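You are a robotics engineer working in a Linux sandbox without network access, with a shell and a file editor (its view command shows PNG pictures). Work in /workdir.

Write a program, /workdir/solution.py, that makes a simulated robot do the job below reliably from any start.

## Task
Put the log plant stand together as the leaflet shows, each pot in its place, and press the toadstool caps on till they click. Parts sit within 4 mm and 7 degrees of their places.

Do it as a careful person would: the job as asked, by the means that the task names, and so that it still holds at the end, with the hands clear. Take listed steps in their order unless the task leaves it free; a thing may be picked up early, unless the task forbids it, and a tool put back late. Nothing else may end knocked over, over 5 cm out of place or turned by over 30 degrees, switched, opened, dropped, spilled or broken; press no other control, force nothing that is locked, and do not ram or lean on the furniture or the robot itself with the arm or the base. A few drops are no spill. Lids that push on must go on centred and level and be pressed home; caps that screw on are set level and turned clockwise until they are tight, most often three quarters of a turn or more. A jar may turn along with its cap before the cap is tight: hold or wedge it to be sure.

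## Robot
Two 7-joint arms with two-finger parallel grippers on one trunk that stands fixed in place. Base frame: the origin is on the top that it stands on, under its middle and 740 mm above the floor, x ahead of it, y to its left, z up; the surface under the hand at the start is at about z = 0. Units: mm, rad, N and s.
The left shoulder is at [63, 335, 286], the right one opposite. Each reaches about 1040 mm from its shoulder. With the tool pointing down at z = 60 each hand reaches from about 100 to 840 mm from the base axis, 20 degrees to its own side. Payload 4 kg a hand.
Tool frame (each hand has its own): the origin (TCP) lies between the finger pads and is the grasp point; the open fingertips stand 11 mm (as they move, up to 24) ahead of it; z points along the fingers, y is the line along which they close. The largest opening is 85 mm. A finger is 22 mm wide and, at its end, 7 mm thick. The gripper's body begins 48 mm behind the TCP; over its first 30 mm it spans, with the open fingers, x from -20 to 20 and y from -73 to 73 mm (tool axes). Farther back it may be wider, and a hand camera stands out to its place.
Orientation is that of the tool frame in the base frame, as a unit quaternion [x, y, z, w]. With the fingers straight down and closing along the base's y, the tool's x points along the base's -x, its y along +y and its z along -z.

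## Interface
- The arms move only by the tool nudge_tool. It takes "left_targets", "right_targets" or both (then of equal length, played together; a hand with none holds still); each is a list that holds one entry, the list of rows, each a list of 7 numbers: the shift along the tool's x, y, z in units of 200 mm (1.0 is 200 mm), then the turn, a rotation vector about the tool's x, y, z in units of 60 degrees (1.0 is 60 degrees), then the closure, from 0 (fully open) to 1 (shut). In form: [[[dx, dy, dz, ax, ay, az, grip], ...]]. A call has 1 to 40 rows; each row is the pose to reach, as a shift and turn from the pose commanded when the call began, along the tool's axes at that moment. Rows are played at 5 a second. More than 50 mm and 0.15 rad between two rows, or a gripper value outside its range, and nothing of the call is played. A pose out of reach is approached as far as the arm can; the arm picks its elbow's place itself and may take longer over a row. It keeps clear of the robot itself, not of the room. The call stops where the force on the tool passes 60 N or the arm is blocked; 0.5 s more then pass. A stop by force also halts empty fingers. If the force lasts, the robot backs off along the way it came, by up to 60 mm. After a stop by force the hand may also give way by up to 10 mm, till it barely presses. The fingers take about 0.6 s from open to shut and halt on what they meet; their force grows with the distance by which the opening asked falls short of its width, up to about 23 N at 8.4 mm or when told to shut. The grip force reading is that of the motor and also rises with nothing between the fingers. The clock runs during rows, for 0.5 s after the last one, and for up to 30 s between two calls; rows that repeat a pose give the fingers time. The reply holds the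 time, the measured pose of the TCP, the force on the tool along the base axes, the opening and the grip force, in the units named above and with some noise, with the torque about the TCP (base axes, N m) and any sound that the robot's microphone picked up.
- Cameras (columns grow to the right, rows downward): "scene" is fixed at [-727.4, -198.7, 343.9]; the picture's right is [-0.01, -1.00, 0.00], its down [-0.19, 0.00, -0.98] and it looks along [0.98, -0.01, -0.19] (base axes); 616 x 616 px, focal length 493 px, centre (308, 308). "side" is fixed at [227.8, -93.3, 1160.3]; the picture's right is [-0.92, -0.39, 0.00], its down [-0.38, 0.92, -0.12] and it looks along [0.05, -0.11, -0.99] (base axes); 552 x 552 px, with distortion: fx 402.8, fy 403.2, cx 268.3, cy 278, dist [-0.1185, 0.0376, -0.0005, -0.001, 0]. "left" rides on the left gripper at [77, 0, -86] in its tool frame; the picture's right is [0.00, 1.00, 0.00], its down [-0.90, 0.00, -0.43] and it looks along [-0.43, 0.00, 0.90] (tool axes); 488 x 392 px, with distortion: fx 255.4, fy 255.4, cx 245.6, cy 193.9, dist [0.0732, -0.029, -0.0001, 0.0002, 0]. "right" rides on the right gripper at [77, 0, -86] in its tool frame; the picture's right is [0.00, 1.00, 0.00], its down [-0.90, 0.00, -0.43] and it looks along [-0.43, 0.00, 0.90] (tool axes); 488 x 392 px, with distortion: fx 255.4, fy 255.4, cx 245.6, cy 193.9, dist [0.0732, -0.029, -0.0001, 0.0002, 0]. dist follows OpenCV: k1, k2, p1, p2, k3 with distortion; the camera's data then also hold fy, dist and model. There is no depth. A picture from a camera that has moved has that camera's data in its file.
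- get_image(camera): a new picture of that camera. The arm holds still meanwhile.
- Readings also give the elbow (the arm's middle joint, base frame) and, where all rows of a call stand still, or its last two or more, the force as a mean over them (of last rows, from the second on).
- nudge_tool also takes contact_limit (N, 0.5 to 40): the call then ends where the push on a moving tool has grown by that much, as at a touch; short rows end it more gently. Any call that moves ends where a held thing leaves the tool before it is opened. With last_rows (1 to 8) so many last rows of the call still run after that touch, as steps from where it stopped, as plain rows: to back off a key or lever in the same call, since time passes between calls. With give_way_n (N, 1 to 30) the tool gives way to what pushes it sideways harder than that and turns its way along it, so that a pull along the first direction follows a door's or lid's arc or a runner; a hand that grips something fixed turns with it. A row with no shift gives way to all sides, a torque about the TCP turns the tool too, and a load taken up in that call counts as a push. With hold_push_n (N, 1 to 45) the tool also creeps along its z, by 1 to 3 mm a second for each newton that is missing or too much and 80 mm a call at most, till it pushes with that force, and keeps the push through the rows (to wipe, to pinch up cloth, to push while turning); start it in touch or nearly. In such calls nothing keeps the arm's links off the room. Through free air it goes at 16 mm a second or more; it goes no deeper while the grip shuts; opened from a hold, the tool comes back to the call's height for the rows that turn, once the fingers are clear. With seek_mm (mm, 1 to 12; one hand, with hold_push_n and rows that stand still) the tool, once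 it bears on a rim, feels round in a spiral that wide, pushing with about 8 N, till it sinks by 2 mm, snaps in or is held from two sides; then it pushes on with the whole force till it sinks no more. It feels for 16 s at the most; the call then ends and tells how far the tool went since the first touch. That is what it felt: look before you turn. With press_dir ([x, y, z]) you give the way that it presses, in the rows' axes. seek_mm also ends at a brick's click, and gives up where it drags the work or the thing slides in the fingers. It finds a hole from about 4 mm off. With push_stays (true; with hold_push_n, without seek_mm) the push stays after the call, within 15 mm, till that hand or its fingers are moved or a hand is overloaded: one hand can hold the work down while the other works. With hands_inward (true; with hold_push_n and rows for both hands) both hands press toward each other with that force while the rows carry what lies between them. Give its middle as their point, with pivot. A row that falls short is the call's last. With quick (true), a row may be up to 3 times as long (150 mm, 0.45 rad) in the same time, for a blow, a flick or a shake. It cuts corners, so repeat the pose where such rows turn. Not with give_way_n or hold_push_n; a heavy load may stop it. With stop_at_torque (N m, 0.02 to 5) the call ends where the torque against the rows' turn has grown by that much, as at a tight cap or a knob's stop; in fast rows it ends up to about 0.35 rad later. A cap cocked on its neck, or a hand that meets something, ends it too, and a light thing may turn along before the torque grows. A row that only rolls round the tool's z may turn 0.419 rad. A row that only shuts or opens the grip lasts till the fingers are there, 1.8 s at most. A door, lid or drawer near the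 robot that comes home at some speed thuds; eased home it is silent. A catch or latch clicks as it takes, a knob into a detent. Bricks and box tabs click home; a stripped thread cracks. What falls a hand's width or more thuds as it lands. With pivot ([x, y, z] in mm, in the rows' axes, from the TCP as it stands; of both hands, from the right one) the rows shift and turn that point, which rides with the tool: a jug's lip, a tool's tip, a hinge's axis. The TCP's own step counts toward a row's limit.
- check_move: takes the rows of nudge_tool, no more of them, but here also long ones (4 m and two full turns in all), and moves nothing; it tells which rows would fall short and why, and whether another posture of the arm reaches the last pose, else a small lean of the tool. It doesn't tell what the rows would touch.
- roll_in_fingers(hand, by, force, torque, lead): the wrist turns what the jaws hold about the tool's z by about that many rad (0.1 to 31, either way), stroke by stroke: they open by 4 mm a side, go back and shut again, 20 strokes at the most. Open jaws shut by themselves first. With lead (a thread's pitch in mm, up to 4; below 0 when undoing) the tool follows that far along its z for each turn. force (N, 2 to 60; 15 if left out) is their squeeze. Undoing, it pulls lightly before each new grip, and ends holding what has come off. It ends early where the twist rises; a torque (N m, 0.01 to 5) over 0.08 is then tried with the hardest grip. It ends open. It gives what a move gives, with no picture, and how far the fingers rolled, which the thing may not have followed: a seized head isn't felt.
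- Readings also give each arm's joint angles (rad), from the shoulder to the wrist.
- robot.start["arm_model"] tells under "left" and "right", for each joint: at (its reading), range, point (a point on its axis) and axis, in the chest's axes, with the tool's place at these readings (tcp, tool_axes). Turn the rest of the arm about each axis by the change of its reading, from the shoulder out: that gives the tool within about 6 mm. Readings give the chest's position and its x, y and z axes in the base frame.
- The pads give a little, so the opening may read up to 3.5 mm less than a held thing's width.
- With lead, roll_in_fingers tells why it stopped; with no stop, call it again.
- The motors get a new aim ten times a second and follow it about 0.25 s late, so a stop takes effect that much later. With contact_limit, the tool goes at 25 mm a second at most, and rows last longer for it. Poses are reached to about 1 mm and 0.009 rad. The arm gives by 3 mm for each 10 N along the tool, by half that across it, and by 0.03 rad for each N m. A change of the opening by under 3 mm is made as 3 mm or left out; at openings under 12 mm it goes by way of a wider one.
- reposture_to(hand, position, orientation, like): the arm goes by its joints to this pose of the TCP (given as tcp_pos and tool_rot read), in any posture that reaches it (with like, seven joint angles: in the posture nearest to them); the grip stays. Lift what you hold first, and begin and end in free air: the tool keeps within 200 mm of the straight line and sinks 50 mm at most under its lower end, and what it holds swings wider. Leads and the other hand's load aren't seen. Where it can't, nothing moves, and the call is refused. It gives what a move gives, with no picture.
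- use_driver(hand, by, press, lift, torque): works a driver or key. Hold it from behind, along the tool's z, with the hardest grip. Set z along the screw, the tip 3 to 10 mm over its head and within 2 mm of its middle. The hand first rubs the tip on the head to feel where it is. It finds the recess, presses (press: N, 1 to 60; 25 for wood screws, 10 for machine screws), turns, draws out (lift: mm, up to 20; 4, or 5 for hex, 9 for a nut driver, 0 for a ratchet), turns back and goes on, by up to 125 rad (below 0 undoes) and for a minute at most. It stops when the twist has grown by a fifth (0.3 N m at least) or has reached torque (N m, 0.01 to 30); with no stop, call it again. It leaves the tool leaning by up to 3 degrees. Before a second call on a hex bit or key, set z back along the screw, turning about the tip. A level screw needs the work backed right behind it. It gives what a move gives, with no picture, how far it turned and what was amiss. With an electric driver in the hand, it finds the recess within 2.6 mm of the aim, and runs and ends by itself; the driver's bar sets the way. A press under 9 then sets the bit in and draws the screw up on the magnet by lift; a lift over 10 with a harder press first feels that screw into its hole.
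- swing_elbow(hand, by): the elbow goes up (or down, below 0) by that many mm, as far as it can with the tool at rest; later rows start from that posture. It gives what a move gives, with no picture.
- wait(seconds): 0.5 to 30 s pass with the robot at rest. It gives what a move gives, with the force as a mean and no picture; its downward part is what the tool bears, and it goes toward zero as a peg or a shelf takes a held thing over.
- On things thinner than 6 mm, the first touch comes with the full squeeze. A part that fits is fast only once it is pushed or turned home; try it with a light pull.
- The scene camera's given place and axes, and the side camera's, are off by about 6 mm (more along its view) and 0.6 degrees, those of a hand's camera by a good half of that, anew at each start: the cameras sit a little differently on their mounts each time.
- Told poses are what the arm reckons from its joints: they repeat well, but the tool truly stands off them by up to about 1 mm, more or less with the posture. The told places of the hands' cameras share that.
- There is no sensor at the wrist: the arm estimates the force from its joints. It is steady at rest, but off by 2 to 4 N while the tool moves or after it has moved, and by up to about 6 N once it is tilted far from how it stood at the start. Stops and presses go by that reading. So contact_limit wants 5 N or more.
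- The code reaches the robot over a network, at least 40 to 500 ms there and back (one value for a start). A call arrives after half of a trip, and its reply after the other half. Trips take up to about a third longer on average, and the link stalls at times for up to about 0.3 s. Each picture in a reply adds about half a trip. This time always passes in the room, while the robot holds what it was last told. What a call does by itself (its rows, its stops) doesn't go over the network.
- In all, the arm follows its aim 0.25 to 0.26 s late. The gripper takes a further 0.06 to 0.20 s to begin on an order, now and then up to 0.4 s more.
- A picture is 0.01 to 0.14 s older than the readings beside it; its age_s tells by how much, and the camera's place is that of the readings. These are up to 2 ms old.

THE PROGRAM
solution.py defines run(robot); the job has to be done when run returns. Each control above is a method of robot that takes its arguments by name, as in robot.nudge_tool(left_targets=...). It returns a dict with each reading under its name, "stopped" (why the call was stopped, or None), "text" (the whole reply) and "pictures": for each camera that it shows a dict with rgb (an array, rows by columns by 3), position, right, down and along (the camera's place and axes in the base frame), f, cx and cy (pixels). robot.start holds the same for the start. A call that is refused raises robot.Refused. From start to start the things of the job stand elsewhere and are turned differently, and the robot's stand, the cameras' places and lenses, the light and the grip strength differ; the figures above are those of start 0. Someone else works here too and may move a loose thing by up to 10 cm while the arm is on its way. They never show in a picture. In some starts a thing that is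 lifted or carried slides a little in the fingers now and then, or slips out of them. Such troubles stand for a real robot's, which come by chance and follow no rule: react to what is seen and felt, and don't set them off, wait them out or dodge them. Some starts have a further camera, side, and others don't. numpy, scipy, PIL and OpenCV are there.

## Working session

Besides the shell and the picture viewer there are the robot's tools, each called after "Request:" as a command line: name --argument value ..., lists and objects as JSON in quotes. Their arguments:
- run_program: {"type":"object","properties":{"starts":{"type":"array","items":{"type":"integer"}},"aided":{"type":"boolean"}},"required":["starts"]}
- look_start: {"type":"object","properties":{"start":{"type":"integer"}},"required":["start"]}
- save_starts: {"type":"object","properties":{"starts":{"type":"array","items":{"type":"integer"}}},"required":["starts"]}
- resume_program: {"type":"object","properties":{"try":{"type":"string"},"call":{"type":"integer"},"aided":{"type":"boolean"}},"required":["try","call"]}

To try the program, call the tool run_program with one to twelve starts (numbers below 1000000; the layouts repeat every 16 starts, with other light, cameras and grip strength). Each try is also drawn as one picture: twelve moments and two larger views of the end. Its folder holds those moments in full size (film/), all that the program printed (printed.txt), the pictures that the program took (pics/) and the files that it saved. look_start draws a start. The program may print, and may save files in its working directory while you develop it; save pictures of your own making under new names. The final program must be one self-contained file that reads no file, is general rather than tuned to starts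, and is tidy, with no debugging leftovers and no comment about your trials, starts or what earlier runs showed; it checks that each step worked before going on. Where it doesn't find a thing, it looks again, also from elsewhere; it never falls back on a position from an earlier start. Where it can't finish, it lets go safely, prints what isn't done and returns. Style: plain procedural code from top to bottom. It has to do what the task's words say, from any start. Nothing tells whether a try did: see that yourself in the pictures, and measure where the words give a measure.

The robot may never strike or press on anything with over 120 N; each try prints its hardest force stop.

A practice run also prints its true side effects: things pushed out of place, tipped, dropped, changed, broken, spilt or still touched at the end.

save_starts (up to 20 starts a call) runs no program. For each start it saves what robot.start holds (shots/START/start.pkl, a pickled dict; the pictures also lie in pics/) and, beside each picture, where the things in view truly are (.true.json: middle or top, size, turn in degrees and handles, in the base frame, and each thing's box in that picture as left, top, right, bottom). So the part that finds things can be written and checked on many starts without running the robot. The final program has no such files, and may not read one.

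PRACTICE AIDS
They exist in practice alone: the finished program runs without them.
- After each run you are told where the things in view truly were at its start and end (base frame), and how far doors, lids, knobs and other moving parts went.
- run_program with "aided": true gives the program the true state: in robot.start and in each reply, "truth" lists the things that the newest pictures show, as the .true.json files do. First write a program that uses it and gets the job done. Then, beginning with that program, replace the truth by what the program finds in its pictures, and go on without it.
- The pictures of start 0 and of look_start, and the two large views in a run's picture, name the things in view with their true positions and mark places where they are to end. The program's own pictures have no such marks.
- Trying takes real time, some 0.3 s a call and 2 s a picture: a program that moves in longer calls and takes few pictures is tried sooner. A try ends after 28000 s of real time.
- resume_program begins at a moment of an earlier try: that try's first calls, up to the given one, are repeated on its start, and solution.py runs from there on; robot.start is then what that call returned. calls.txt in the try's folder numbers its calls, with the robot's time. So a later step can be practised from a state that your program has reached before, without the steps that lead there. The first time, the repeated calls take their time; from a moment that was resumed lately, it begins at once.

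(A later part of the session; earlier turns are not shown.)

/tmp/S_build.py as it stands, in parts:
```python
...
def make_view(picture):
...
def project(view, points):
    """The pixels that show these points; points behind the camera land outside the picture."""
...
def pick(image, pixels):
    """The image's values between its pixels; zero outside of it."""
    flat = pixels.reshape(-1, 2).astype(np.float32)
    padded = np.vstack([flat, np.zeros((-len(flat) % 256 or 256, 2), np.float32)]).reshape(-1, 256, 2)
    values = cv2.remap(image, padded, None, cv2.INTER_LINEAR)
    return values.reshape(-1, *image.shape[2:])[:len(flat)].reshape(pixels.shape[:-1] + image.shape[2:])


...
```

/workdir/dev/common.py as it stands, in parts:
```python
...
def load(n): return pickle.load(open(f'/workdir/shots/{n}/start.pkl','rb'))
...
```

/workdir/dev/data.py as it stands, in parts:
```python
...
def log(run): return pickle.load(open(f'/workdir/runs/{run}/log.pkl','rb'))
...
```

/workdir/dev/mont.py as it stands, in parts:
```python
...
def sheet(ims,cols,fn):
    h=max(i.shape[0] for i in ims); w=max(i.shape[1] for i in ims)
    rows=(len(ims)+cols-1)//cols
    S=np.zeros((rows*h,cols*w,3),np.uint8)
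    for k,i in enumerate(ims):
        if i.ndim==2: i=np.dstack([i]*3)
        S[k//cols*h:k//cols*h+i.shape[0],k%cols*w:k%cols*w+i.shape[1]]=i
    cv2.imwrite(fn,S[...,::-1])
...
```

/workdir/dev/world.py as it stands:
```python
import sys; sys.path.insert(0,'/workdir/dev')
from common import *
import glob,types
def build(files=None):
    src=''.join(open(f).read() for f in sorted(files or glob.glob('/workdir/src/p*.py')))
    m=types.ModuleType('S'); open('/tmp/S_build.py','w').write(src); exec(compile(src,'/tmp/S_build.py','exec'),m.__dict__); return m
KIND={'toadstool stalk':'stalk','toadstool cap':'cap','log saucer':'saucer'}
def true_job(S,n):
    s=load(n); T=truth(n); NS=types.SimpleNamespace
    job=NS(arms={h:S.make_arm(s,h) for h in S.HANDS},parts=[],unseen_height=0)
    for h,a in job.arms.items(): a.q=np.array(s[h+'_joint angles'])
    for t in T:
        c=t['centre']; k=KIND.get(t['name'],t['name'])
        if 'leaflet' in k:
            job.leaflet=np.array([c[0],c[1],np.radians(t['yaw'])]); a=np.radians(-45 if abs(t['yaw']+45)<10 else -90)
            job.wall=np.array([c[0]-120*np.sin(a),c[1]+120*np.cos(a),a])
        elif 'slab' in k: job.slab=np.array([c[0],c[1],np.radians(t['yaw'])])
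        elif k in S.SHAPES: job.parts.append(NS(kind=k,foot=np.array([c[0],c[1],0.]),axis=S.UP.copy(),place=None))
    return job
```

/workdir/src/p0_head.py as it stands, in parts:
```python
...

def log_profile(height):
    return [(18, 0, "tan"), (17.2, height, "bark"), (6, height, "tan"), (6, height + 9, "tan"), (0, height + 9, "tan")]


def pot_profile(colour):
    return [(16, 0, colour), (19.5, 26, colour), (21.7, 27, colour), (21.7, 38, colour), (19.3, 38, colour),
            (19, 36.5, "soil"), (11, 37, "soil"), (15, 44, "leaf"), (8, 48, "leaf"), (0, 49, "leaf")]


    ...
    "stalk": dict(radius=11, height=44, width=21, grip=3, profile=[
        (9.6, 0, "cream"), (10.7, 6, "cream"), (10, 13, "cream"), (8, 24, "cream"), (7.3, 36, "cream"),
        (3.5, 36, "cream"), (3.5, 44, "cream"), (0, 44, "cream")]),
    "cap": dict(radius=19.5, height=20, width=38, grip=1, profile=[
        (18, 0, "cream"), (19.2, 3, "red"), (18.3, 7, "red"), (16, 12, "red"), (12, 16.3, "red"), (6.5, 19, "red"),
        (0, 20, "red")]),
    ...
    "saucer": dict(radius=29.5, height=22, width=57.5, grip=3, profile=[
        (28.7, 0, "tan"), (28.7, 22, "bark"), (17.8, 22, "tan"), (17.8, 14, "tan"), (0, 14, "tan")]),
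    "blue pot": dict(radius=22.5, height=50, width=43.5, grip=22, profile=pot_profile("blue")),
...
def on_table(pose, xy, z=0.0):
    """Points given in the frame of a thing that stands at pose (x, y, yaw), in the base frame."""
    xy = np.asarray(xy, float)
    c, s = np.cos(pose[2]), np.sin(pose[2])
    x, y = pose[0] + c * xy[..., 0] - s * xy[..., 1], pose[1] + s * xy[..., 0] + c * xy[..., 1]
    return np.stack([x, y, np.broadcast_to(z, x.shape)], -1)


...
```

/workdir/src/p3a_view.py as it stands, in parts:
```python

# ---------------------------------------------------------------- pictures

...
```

View /workdir/view/v.png

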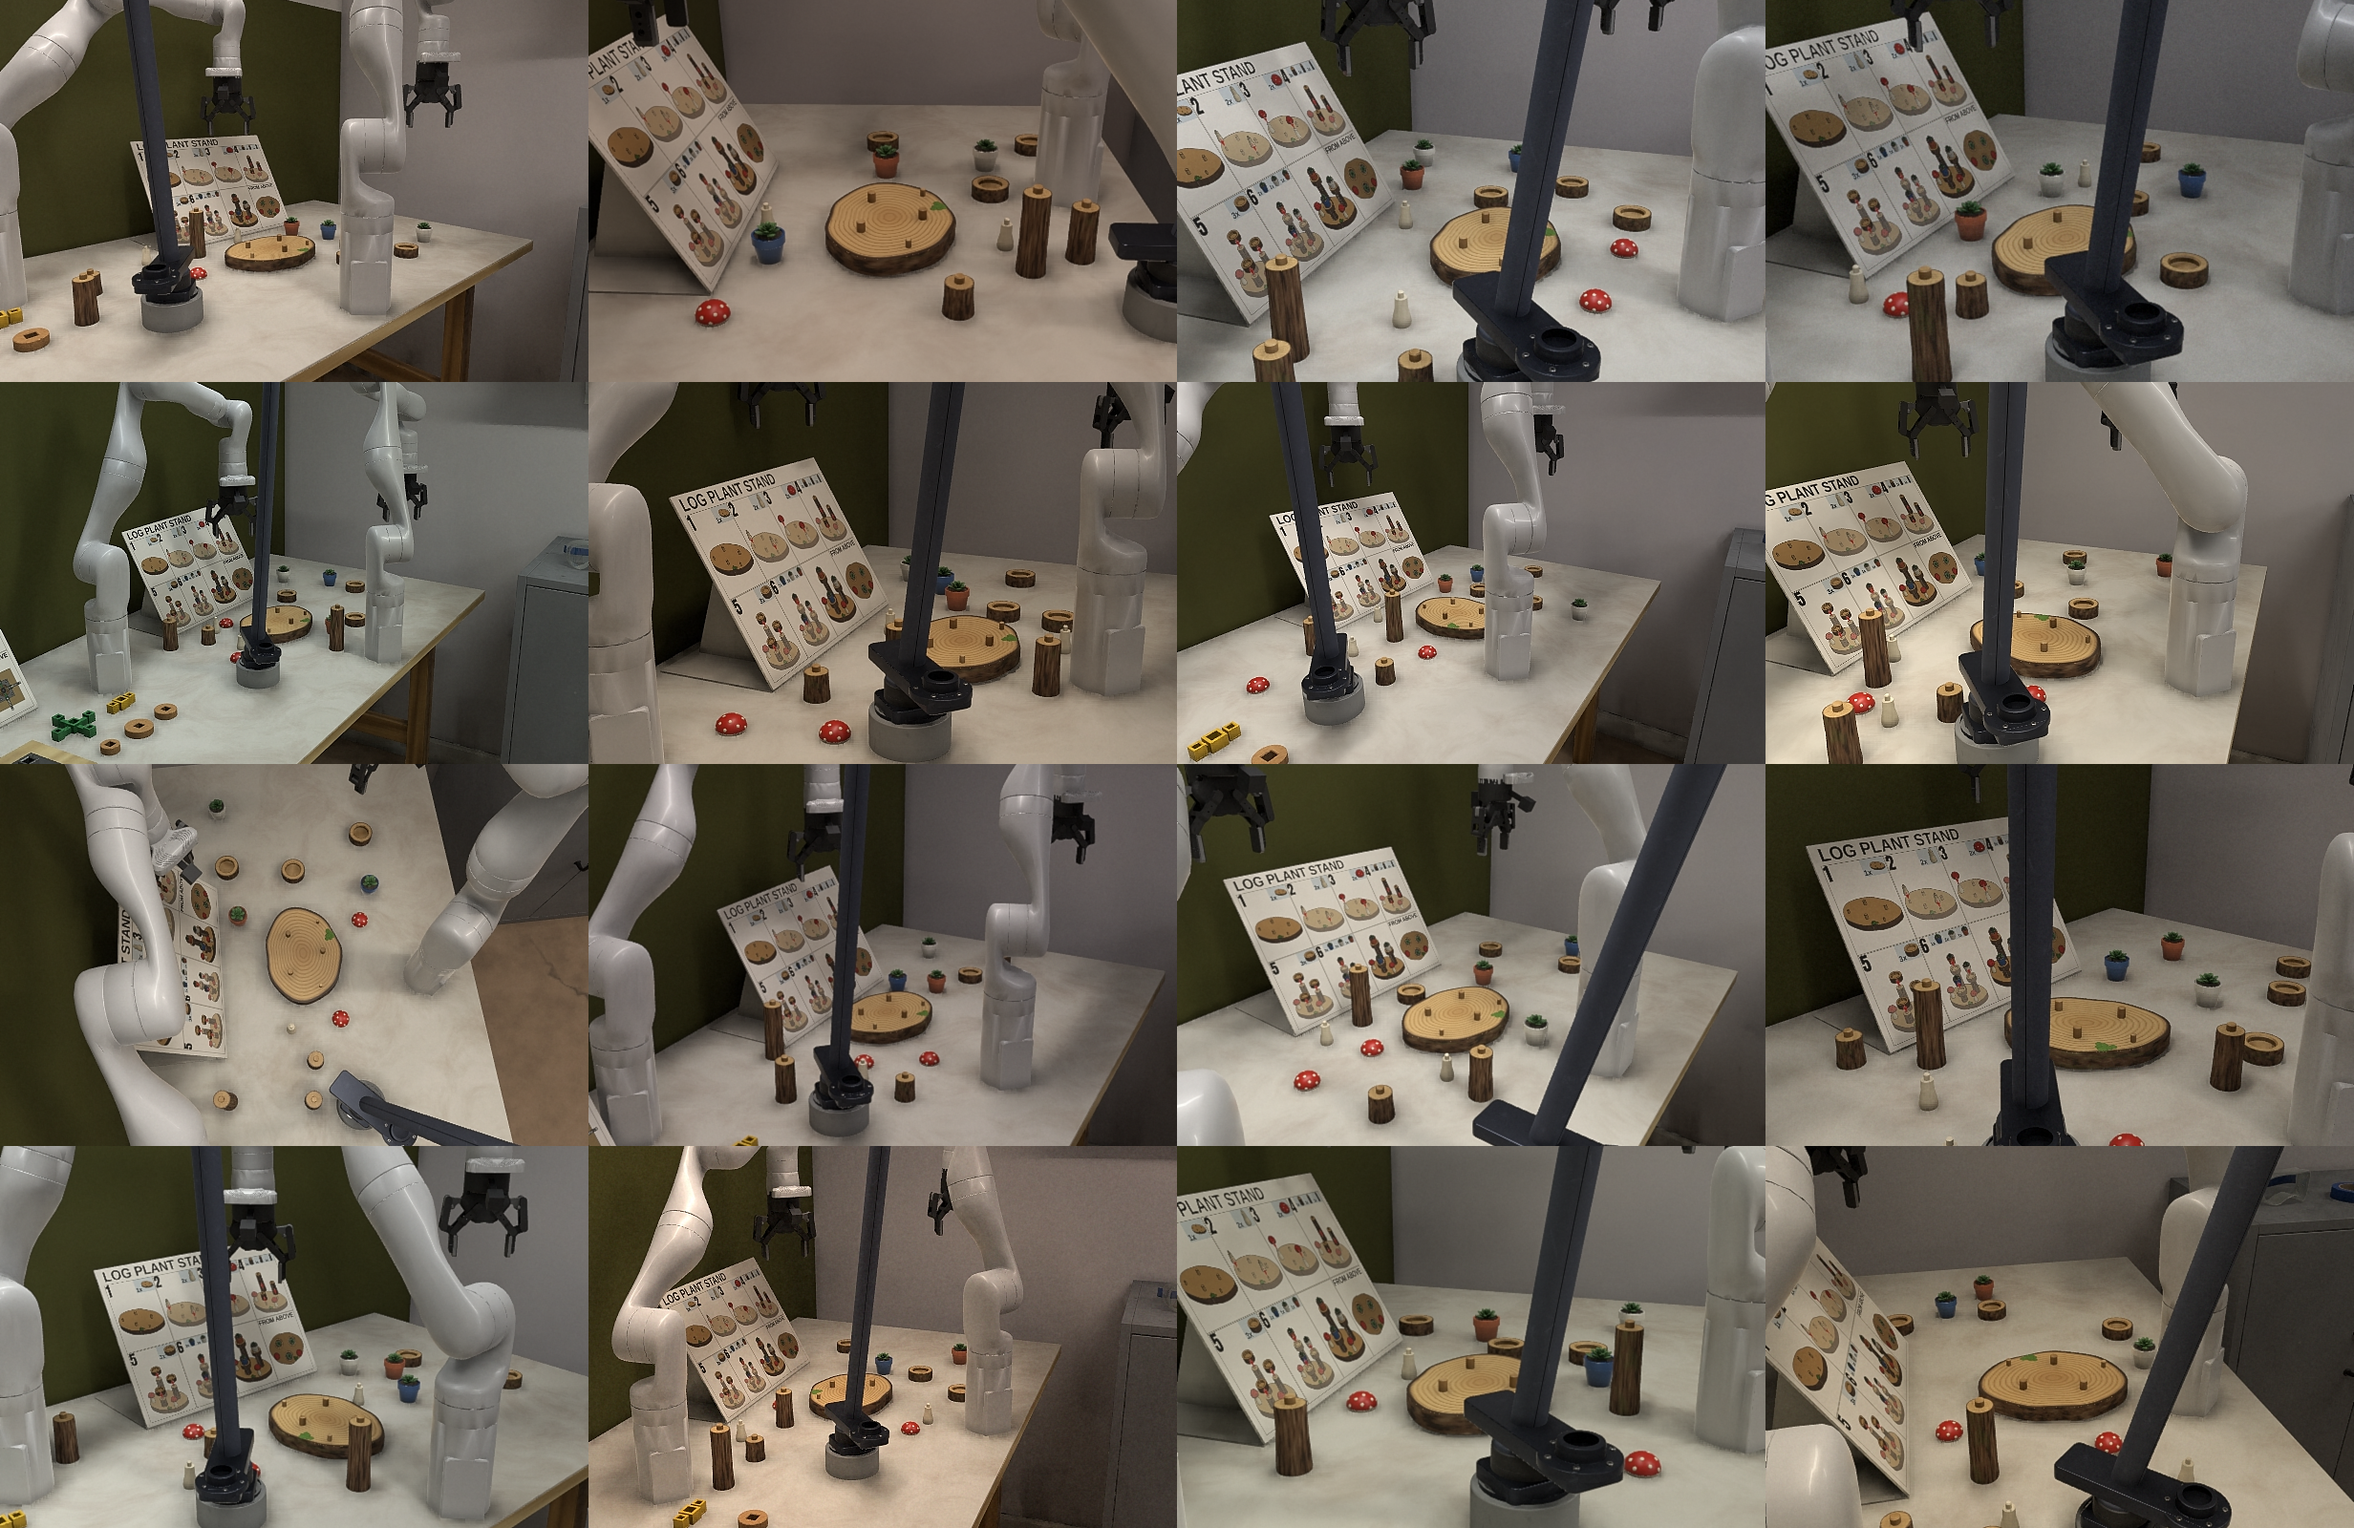

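View /workdir/view/w.png

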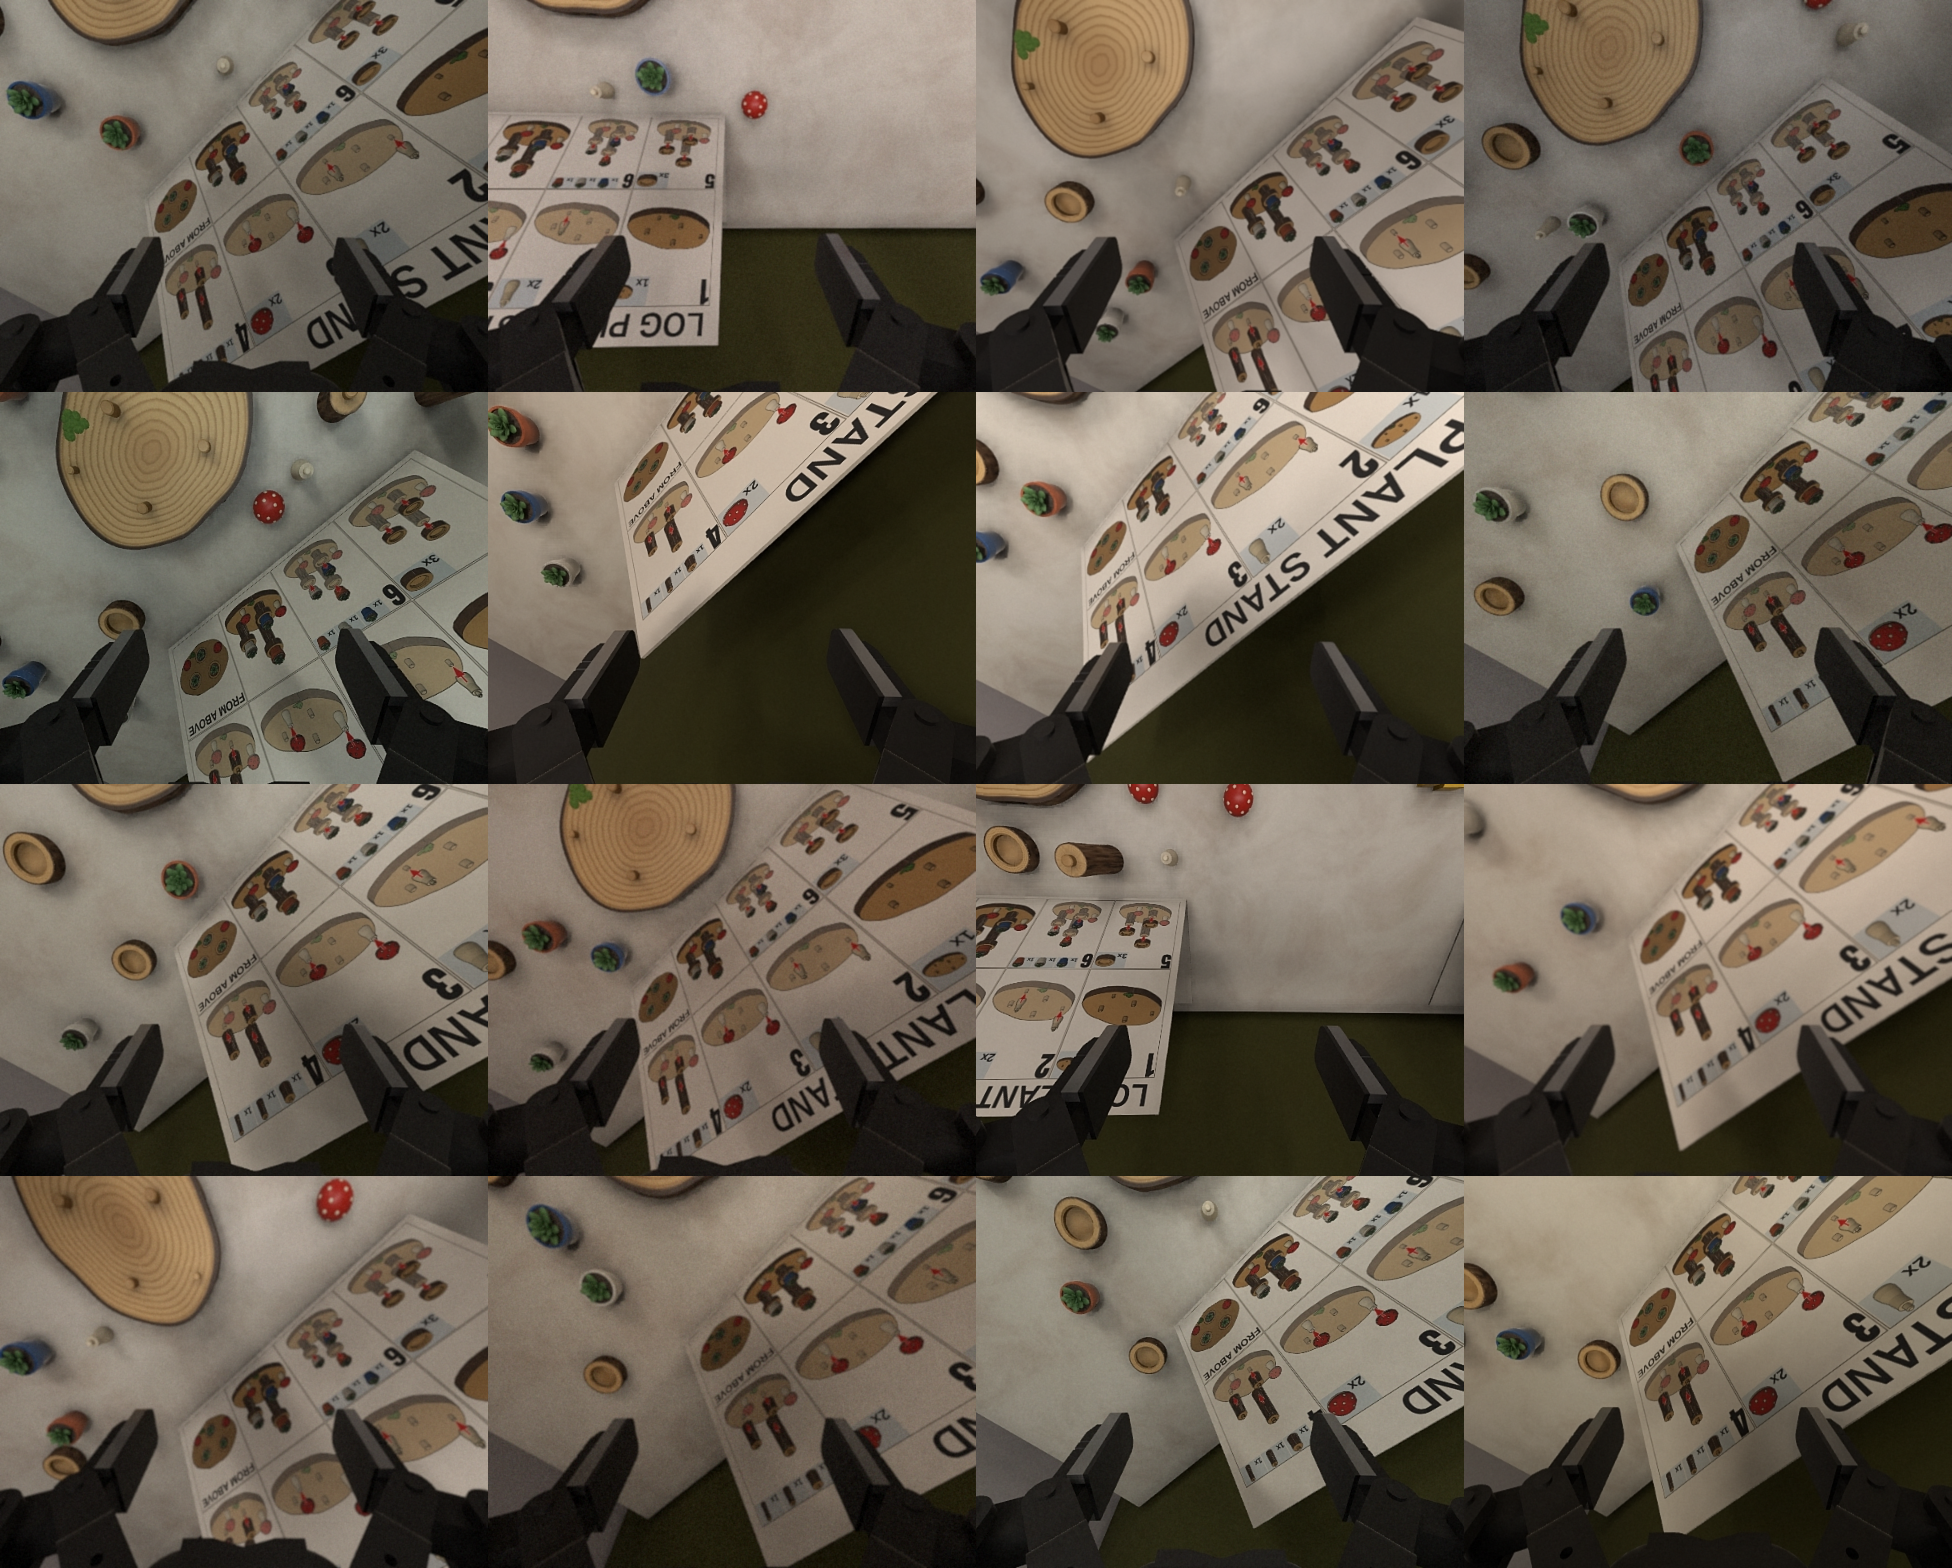

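```bash
cd /workdir && python - <<'E'
s=open('src/p0_head.py').read()
s=s.replace('''

def log_profile(height):
    return [(18, 0, "tan"), (17.2, height, "bark"), (6, height, "tan"), (6, height + 9, "tan"), (0, height + 9, "tan")]
''','''
def log_profile(height):
    return [(18.5, 0, "tan"), (16.7, height + 0.4, "bark"), (6, height + 0.4, "tan"), (6, height + 8.3, "tan"),
            (0, height + 8.3, "tan")]
''')
s=s.replace('''[(16, 0, colour), (19.5, 26, colour), (21.7, 27, colour), (21.7, 38, colour), (19.3, 38, colour),
            (19, 36.5, "soil")''','''[(16, 0, colour), (20, 25, colour), (22, 26, colour), (22, 38, colour), (18.8, 38, colour),
            (18.5, 36.5, "soil")''')
s=s.replace('''(9.6, 0, "cream"), (10.7, 6, "cream"), (10, 13, "cream"), (8, 24, "cream"), (7.3, 36, "cream"),
        (3.5, 36, "cream"), (3.5, 44, "cream"), (0, 44, "cream")''','''(10.2, 0, "cream"), (11.2, 6, "cream"), (10, 13, "cream"), (8, 24, "cream"), (7.4, 36.4, "cream"),
        (3.5, 36.4, "cream"), (3.5, 43.6, "cream"), (0, 43.6, "cream")''')
s=s.replace('''(18, 0, "cream"), (19.2, 3, "red"), (18.3, 7, "red"), (16, 12, "red"), (12, 16.3, "red"), (6.5, 19, "red"),''','''(17, 0, "cream"), (19.8, 3.7, "red"), (19, 7.5, "red"), (17, 12, "red"), (13.4, 16.3, "red"), (8.6, 19, "red"),''')
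s=s.replace('''(28.7, 0, "tan"), (28.7, 22, "bark"), (17.8, 22, "tan"), (17.8, 14, "tan"), (0, 14, "tan")''','''(29, 0, "tan"), (28.7, 22.4, "bark"), (20, 22.4, "tan"), (18.5, 14, "tan"), (0, 14, "tan")''')
open('src/p0_head.py','w').write(s)
E
cat > dev/l1.py <<'E'
from data import *
S=build(); ims=[]
u,v=np.meshgrid(np.arange(-240,240,1.),np.arange(350,-30,-1.))
for n in range(16):
    job=true_job(S,n); s=load(n)
    P=S.on_table(job.leaflet,np.stack([u,-96+v*0.574],-1),v*0.819+2)
    for c in ('scene','left'):
        w=S.make_view(s['pictures'][c]); im=S.pick(w.rgb,S.project(w,P)); ims.append(im)
A=np.array(ims); ok=A.max(-1,keepdims=True)>0
m=np.nanmedian(np.where(ok,A,np.nan)[::2],0)
m=np.uint8(np.clip(np.nan_to_num(m)*1.5,0,255)).copy()
m=cv2.resize(m,None,fx=2,fy=2)
for x in range(-200,201,50): cv2.line(m,((x+240)*2,0),((x+240)*2,760),(0,255,255),1); cv2.putText(m,str(x),((x+240)*2,750),0,.5,(255,255,0))
for y in range(0,331,50): cv2.line(m,(0,(350-y)*2),(960,(350-y)*2),(0,255,255),1); cv2.putText(m,str(y),(0,(350-y)*2),0,.5,(255,255,0))
sheet([m]+[cv2.resize(np.uint8(np.vstack([np.hstack(ims[k+1:k+5:2]),np.hstack(ims[k+5:k+9:2])])),(960,760)) for k in (0,)],2,'/workdir/view/v.png')
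E
cd dev && python l1.py 2>&1 | tail -3; python f1.py held,over 2.5
```

```text
009_start0 24 stalk over [-2.  -0.  -2.2] -1.5 0.68 0.76
009_start0 29 stalk held [-4.3 -0.  -7.3] 0.3 0.4 0.76
009_start0 30 stalk over [-0.7  0.  -3. ] -1.7 0.45 0.76
009_start0 35 cap held [-2.5 -0.  -1.7] 3.2 0.87 0.71
009_start0 59 tall log held [-4.8  0.  -3.2] 1.4 0.76 0.38
009_start0 65 saucer held [ 2.5 -0.   0.8] -1.7 0.99 0.63
009_start0 66 saucer over [2.6 0.  1.2] -1.4 0.88 0.5
009_start1 24 stalk over [1.3 0.  2.2] 3.9 0.47 -0.69
009_start1 29 stalk held [-2.6  0.  -1.6] -0.0 0.62 0.64
009_start1 36 cap over [-2.3  0.  -1.1] 3.4 1.17 0.61
009_start1 42 cap over [-2.2  0.  -1.2] 0.5 1.06 0.65
009_start1 53 medium log held [-0.7  0.  -2.4] -1.6 0.58 0.56
009_start1 54 medium log over [-1.3  0.  -3.1] -1.7 0.61 0.5
009_start1 59 tall log held [-0.4  0.  -2.7] -1.3 0.74 0.59
009_start1 89 white pot held [-4.   0.  -2.7] -2.1 0.66 0.07
009_start1 90 white pot over [-3.  0. -2.] -1.4 0.62 0.01
009_start1 95 orange pot held [-2.8 -0.  -1. ] 0.6 0.73 0.53
009_start5 30 cap held [-4.5  0.  -3.8] 6.2 0.94 0.58
009_start5 38 cap held [-3.3 -0.  -0.8] -0.3 0.67 0.6
009_start5 51 medium log over [-5.2  0.  -1. ] -0.0 0.66 0.9
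009_start5 57 tall log over [1.9 0.  8.6] 4.7 0.77 0.37
009_start5 80 blue pot held [-2.8 -0.  -4.2] -1.0 0.66 0.26
009_start5 92 orange pot held [-3.5  0.   1.3] 2.5 0.58 0.37
009_start5 93 orange pot over [-3.9  0.  -5. ] -1.4 0.58 0.47
009_start6 21 stalk held [1.8 0.  2.7] 1.7 0.65 0.4
009_start6 22 stalk over [-2.4  0.  -3.7] -2.1 0.43 -0.24
009_start6 70 saucer over [ 3.9 -0.   1.4] -1.9 0.5 0.63
009_start6 82 saucer held [-1.6 -0.  -3.5] 2.6 0.7 0.45
009_start6 83 saucer over [-1.9 -0.  -3.9] 2.9 0.58 0.29
009_start6 94 white pot held [-3.5 -0.   5.9] 4.8 0.57 0.24
009_start6 101 orange pot over [-0.3  0.   5.2] 1.2 0.7 0.3
009_start7 23 stalk over [2.  0.  2.2] 3.1 0.55 -0.76
009_start7 29 stalk over [-1.9  0.  -4. ] -2.8 0.62 0.7
009_start7 34 cap held [-3.4  0.  -2.1] 3.7 0.88 0.51
009_start7 40 cap held [-3.1 -0.   0.3] 1.9 0.63 0.61
009_start7 41 cap over [-5.2  0.  -2.8] 6.5 0.76 0.65
009_start7 46 short log held [-2.9  0.   1.2] 3.5 0.3 0.37
009_start7 47 short log over [-3.1  0.   0.7] 3.0 0.28 0.39
009_start7 70 saucer held [-3.   0.  -2.4] 3.5 0.62 0.59
009_start7 71 saucer over [-3.4  0.  -3.4] 0.9 0.45 0.61
009_start7 84 saucer over [-3.3 -0.  -3.8] 1.6 0.61 0.6
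009_start7 90 blue pot over [-1.6  0.  -6.1] -1.2 0.79 0.15
009_start8 24 stalk over [-1.7  0.  -2.9] -1.3 1.02 -0.38
009_start8 35 cap held [-3.5 -0.  -4.7] 5.3 0.87 0.73
009_start8 36 cap over [-2.7 -0.  -3.4] 4.6 0.86 0.71
009_start8 42 cap over [-4.   0.  -3.4] 8.2 0.76 0.68
009_start8 59 tall log held [ -3.9   0.  -10.2] 11.9 0.38 0.35
009_start8 71 saucer held [-2.9 -0.  -1.8] 0.0 0.77 0.3
009_start8 72 saucer over [-2.2 -0.  -1.8] 0.9 0.59 0.08
009_start8 89 white pot held [-4.1  0.   0. ] 5.9 0.37 0.18
009_start8 96 orange pot over [-3.7  0.  -5.5] -0.8 0.55 0.5
held blue pot          5 mean [-0.64  0.   -0.6  -0.49] sd [1.47 0.   2.02 0.7 ] min [0.66 0.08 1.  ] med [0.81 0.15 1.  ]
held cap               12 mean [-2.29 -0.   -0.82  2.12] sd [1.24 0.01 1.85 1.99] min [0.63 0.51 1.  ] med [0.91 0.62 1.  ]
held log               18 mean [-0.91  0.   -1.2   0.07] sd [1.56 0.01 2.52 3.17] min [0.3  0.16 1.  ] med [0.79 0.46 1.  ]
held orange pot        6 mean [-1.13  0.   -0.02  0.68] sd [1.76 0.   1.14 0.85] min [0.5  0.37 1.  ] med [0.81 0.43 1.  ]
held saucer            17 mean [-0.32 -0.   -0.53 -0.48] sd [1.74 0.   1.31 1.94] min [0.41 0.3  1.  ] med [0.77 0.59 1.  ]
held stalk             12 mean [-0.91  0.   -0.73  0.51] sd [1.63 0.01 2.41 1.46] min [ 0.4  -0.57  1.  ] med [0.63 0.34 1.  ]
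held white pot         5 mean [-2.37  0.    0.19  1.71] sd [2.12 0.02 2.98 3.1 ] min [0.37 0.07 1.  ] med [0.63 0.18 1.  ]
over blue pot          5 mean [-0.93 -0.   -1.55 -1.12] sd [0.53 0.   2.34 0.83] min [0.43 0.08 1.  ] med [0.78 0.12 1.  ]
over cap               12 mean [-2.12  0.   -1.1   2.36] sd [1.31 0.01 1.31 2.79] min [0.74 0.51 1.  ] med [0.96 0.62 1.  ]
over log               18 mean [-0.33  0.    0.17 -0.4 ] sd [1.74 0.01 2.39 1.88] min [0.28 0.11 1.  ] med [0.62 0.4  1.  ]
over orange pot        6 mean [-1.03  0.01 -1.11 -0.46] sd [2.28 0.01 3.55 0.79] min [0.55 0.3  1.  ] med [0.74 0.46 1.  ]
over saucer            17 mean [-0.39 -0.   -0.88 -0.58] sd [2.01 0.   1.57 1.44] min [0.42 0.08 1.  ] med [0.7  0.61 1.  ]
over stalk             12 mean [-0.84  0.   -0.74  0.41] sd [1.33 0.   2.25 2.36] min [ 0.43 -0.83  1.  ] med [ 0.6  -0.05  1.  ]
over white pot         5 mean [-0.32  0.   -0.35 -1.22] sd [1.86 0.01 1.05 1.05] min [0.44 0.01 1.  ] med [0.65 0.14 1.  ]
0.0801607592900594
```

View /workdir/view/v.png

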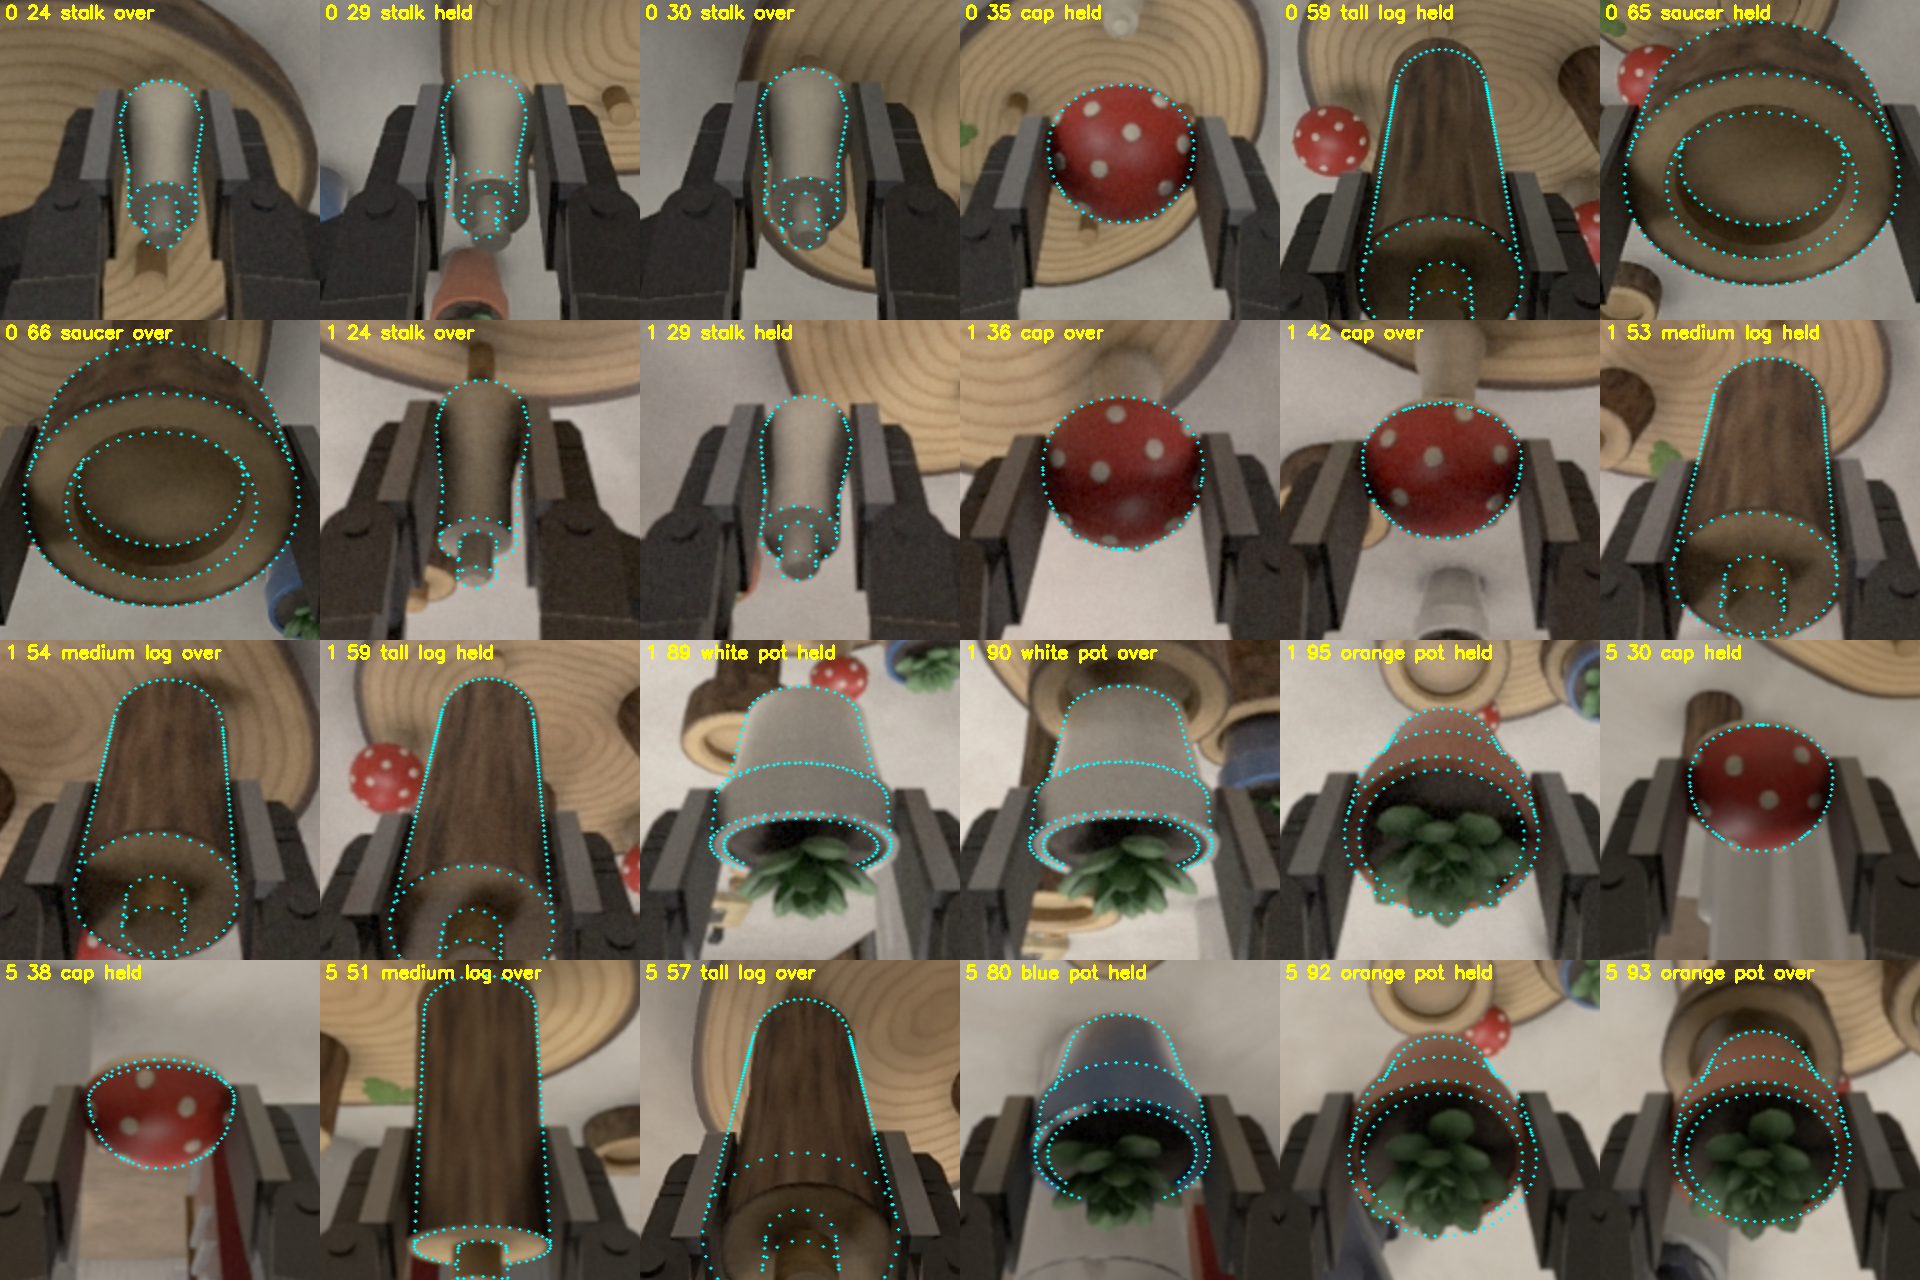

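```bash
cd /workdir && cd dev && python l1.py 2>&1 | tail -3
```

```text
(no output)
```

View /workdir/view/v.png

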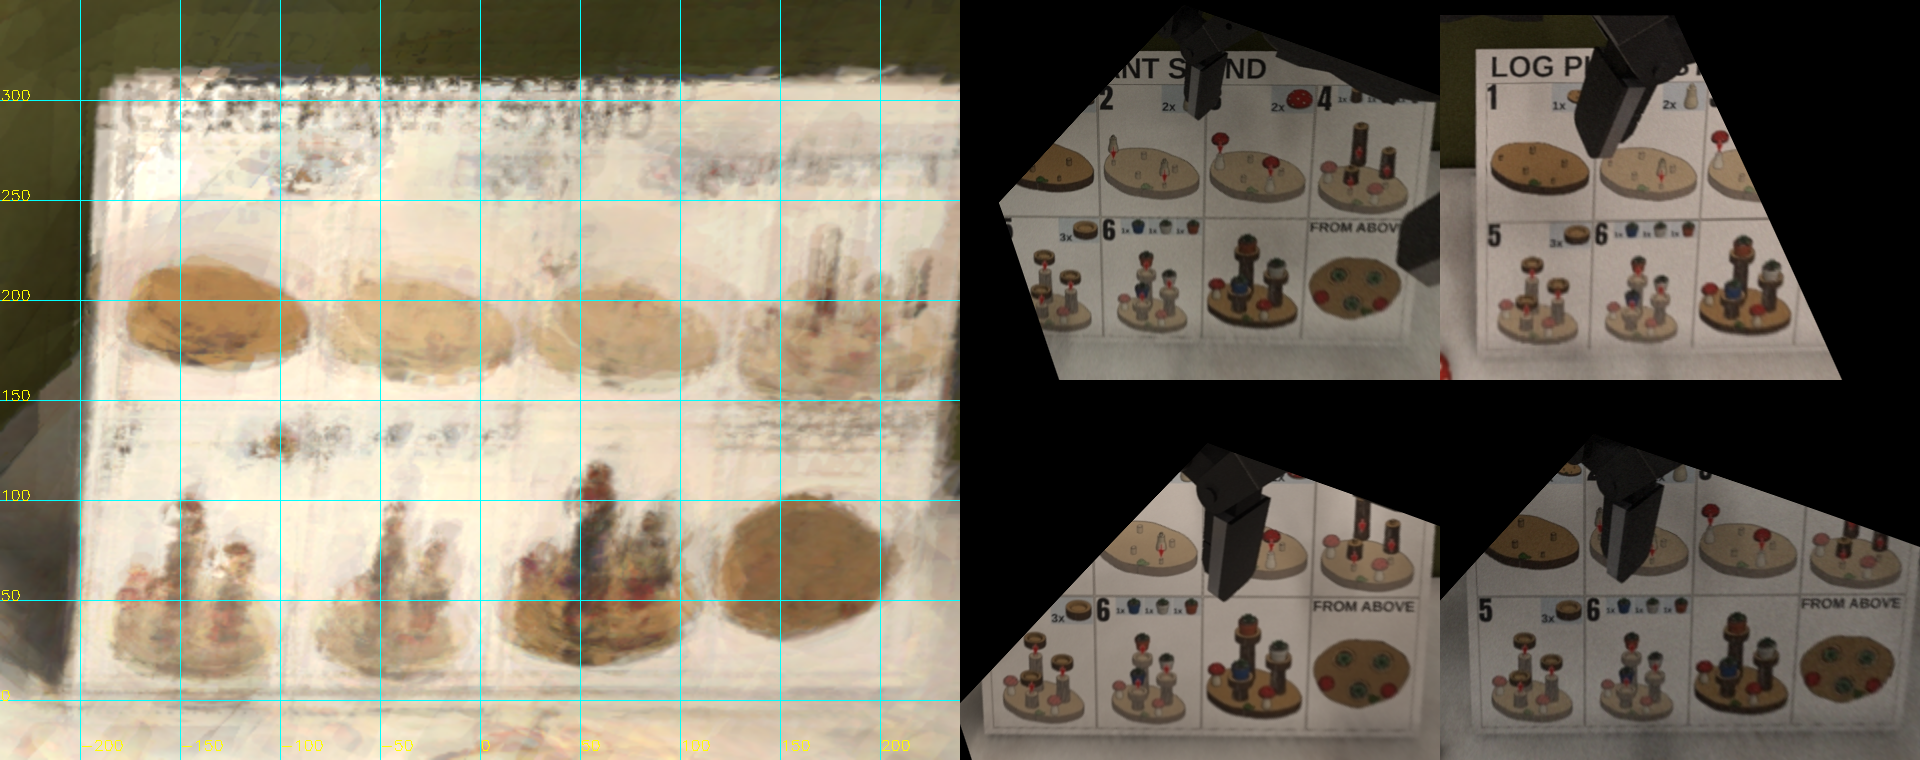

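```bash
cd /workdir/dev && cat > l1.py <<'E'
from data import *
S=build()
V=[]
for n in range(16):
    job=true_job(S,n); s=load(n)
    for c in ('scene','left','side'):
        w=S.make_view(s['pictures'][c]); w.b=np.log(cv2.GaussianBlur(w.rgb[...,2],(0,0),1.2)+8); w.b=w.b-cv2.GaussianBlur(w.b,(0,0),25 if c=='left' else 12); V.append((job,w,c))
def rect(lean,y0,st,name,cams=('scene','left','side')):
    u,v=np.meshgrid(np.arange(-240,240,st),np.arange(350,-30,-st))
    return np.array([S.pick(getattr(w,name),S.project(w,S.on_table(job.leaflet,np.stack([u,y0+v*np.cos(lean)],-1),v*np.sin(lean)))) for job,w,c in V if c in cams])
best=[]
for lean in range(54,68,2):
    row=[]
    for y0 in range(-108,-84,4):
        A=rect(np.radians(lean),y0,3.,'b')[:,20:-12,12:-12]; row.append(np.var(A.mean(0))); best.append((row[-1],lean,y0))
    print(lean,np.round(np.array(row)*1000,1))
_,lean,y0=max(best); print(lean,y0)
A=rect(np.radians(lean),y0,1.,'rgb',('scene','left')); ok=A.max(-1,keepdims=True)>0
m=np.nanmedian(np.where(ok,A,np.nan),0)
m=np.uint8(np.clip(np.nan_to_num(m)*1.5,0,255)).copy()
m=cv2.resize(m,None,fx=2,fy=2)
for x in range(-200,201,50): cv2.line(m,((x+240)*2,0),((x+240)*2,760),(0,255,255),1); cv2.putText(m,str(x),((x+240)*2,750),0,.5,(255,255,0))
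for y in range(0,331,50): cv2.line(m,(0,(350-y)*2),(960,(350-y)*2),(0,255,255),1); cv2.putText(m,str(y),(0,(350-y)*2),0,.5,(255,255,0))
sheet([m],1,'/workdir/view/v.png')
E
python l1.py 2>&1 | grep -v Warn
```

```text
54 [30.  28.3 25.9 23.1 20.3 17.7]
56 [32.9 32.2 30.3 27.3 23.9 20.7]
58 [33.3 35.  34.4 32.  28.6 24.9]
60 [29.2 33.9 36.2 35.8 33.3 29.7]
62 [23.4 28.6 33.4 36.2 36.  33.7]
64 [19.1 23.6 28.4 32.6 34.7 34.7]
66 [15.8 19.7 24.2 28.6 31.7 32.8]
60 -100
```

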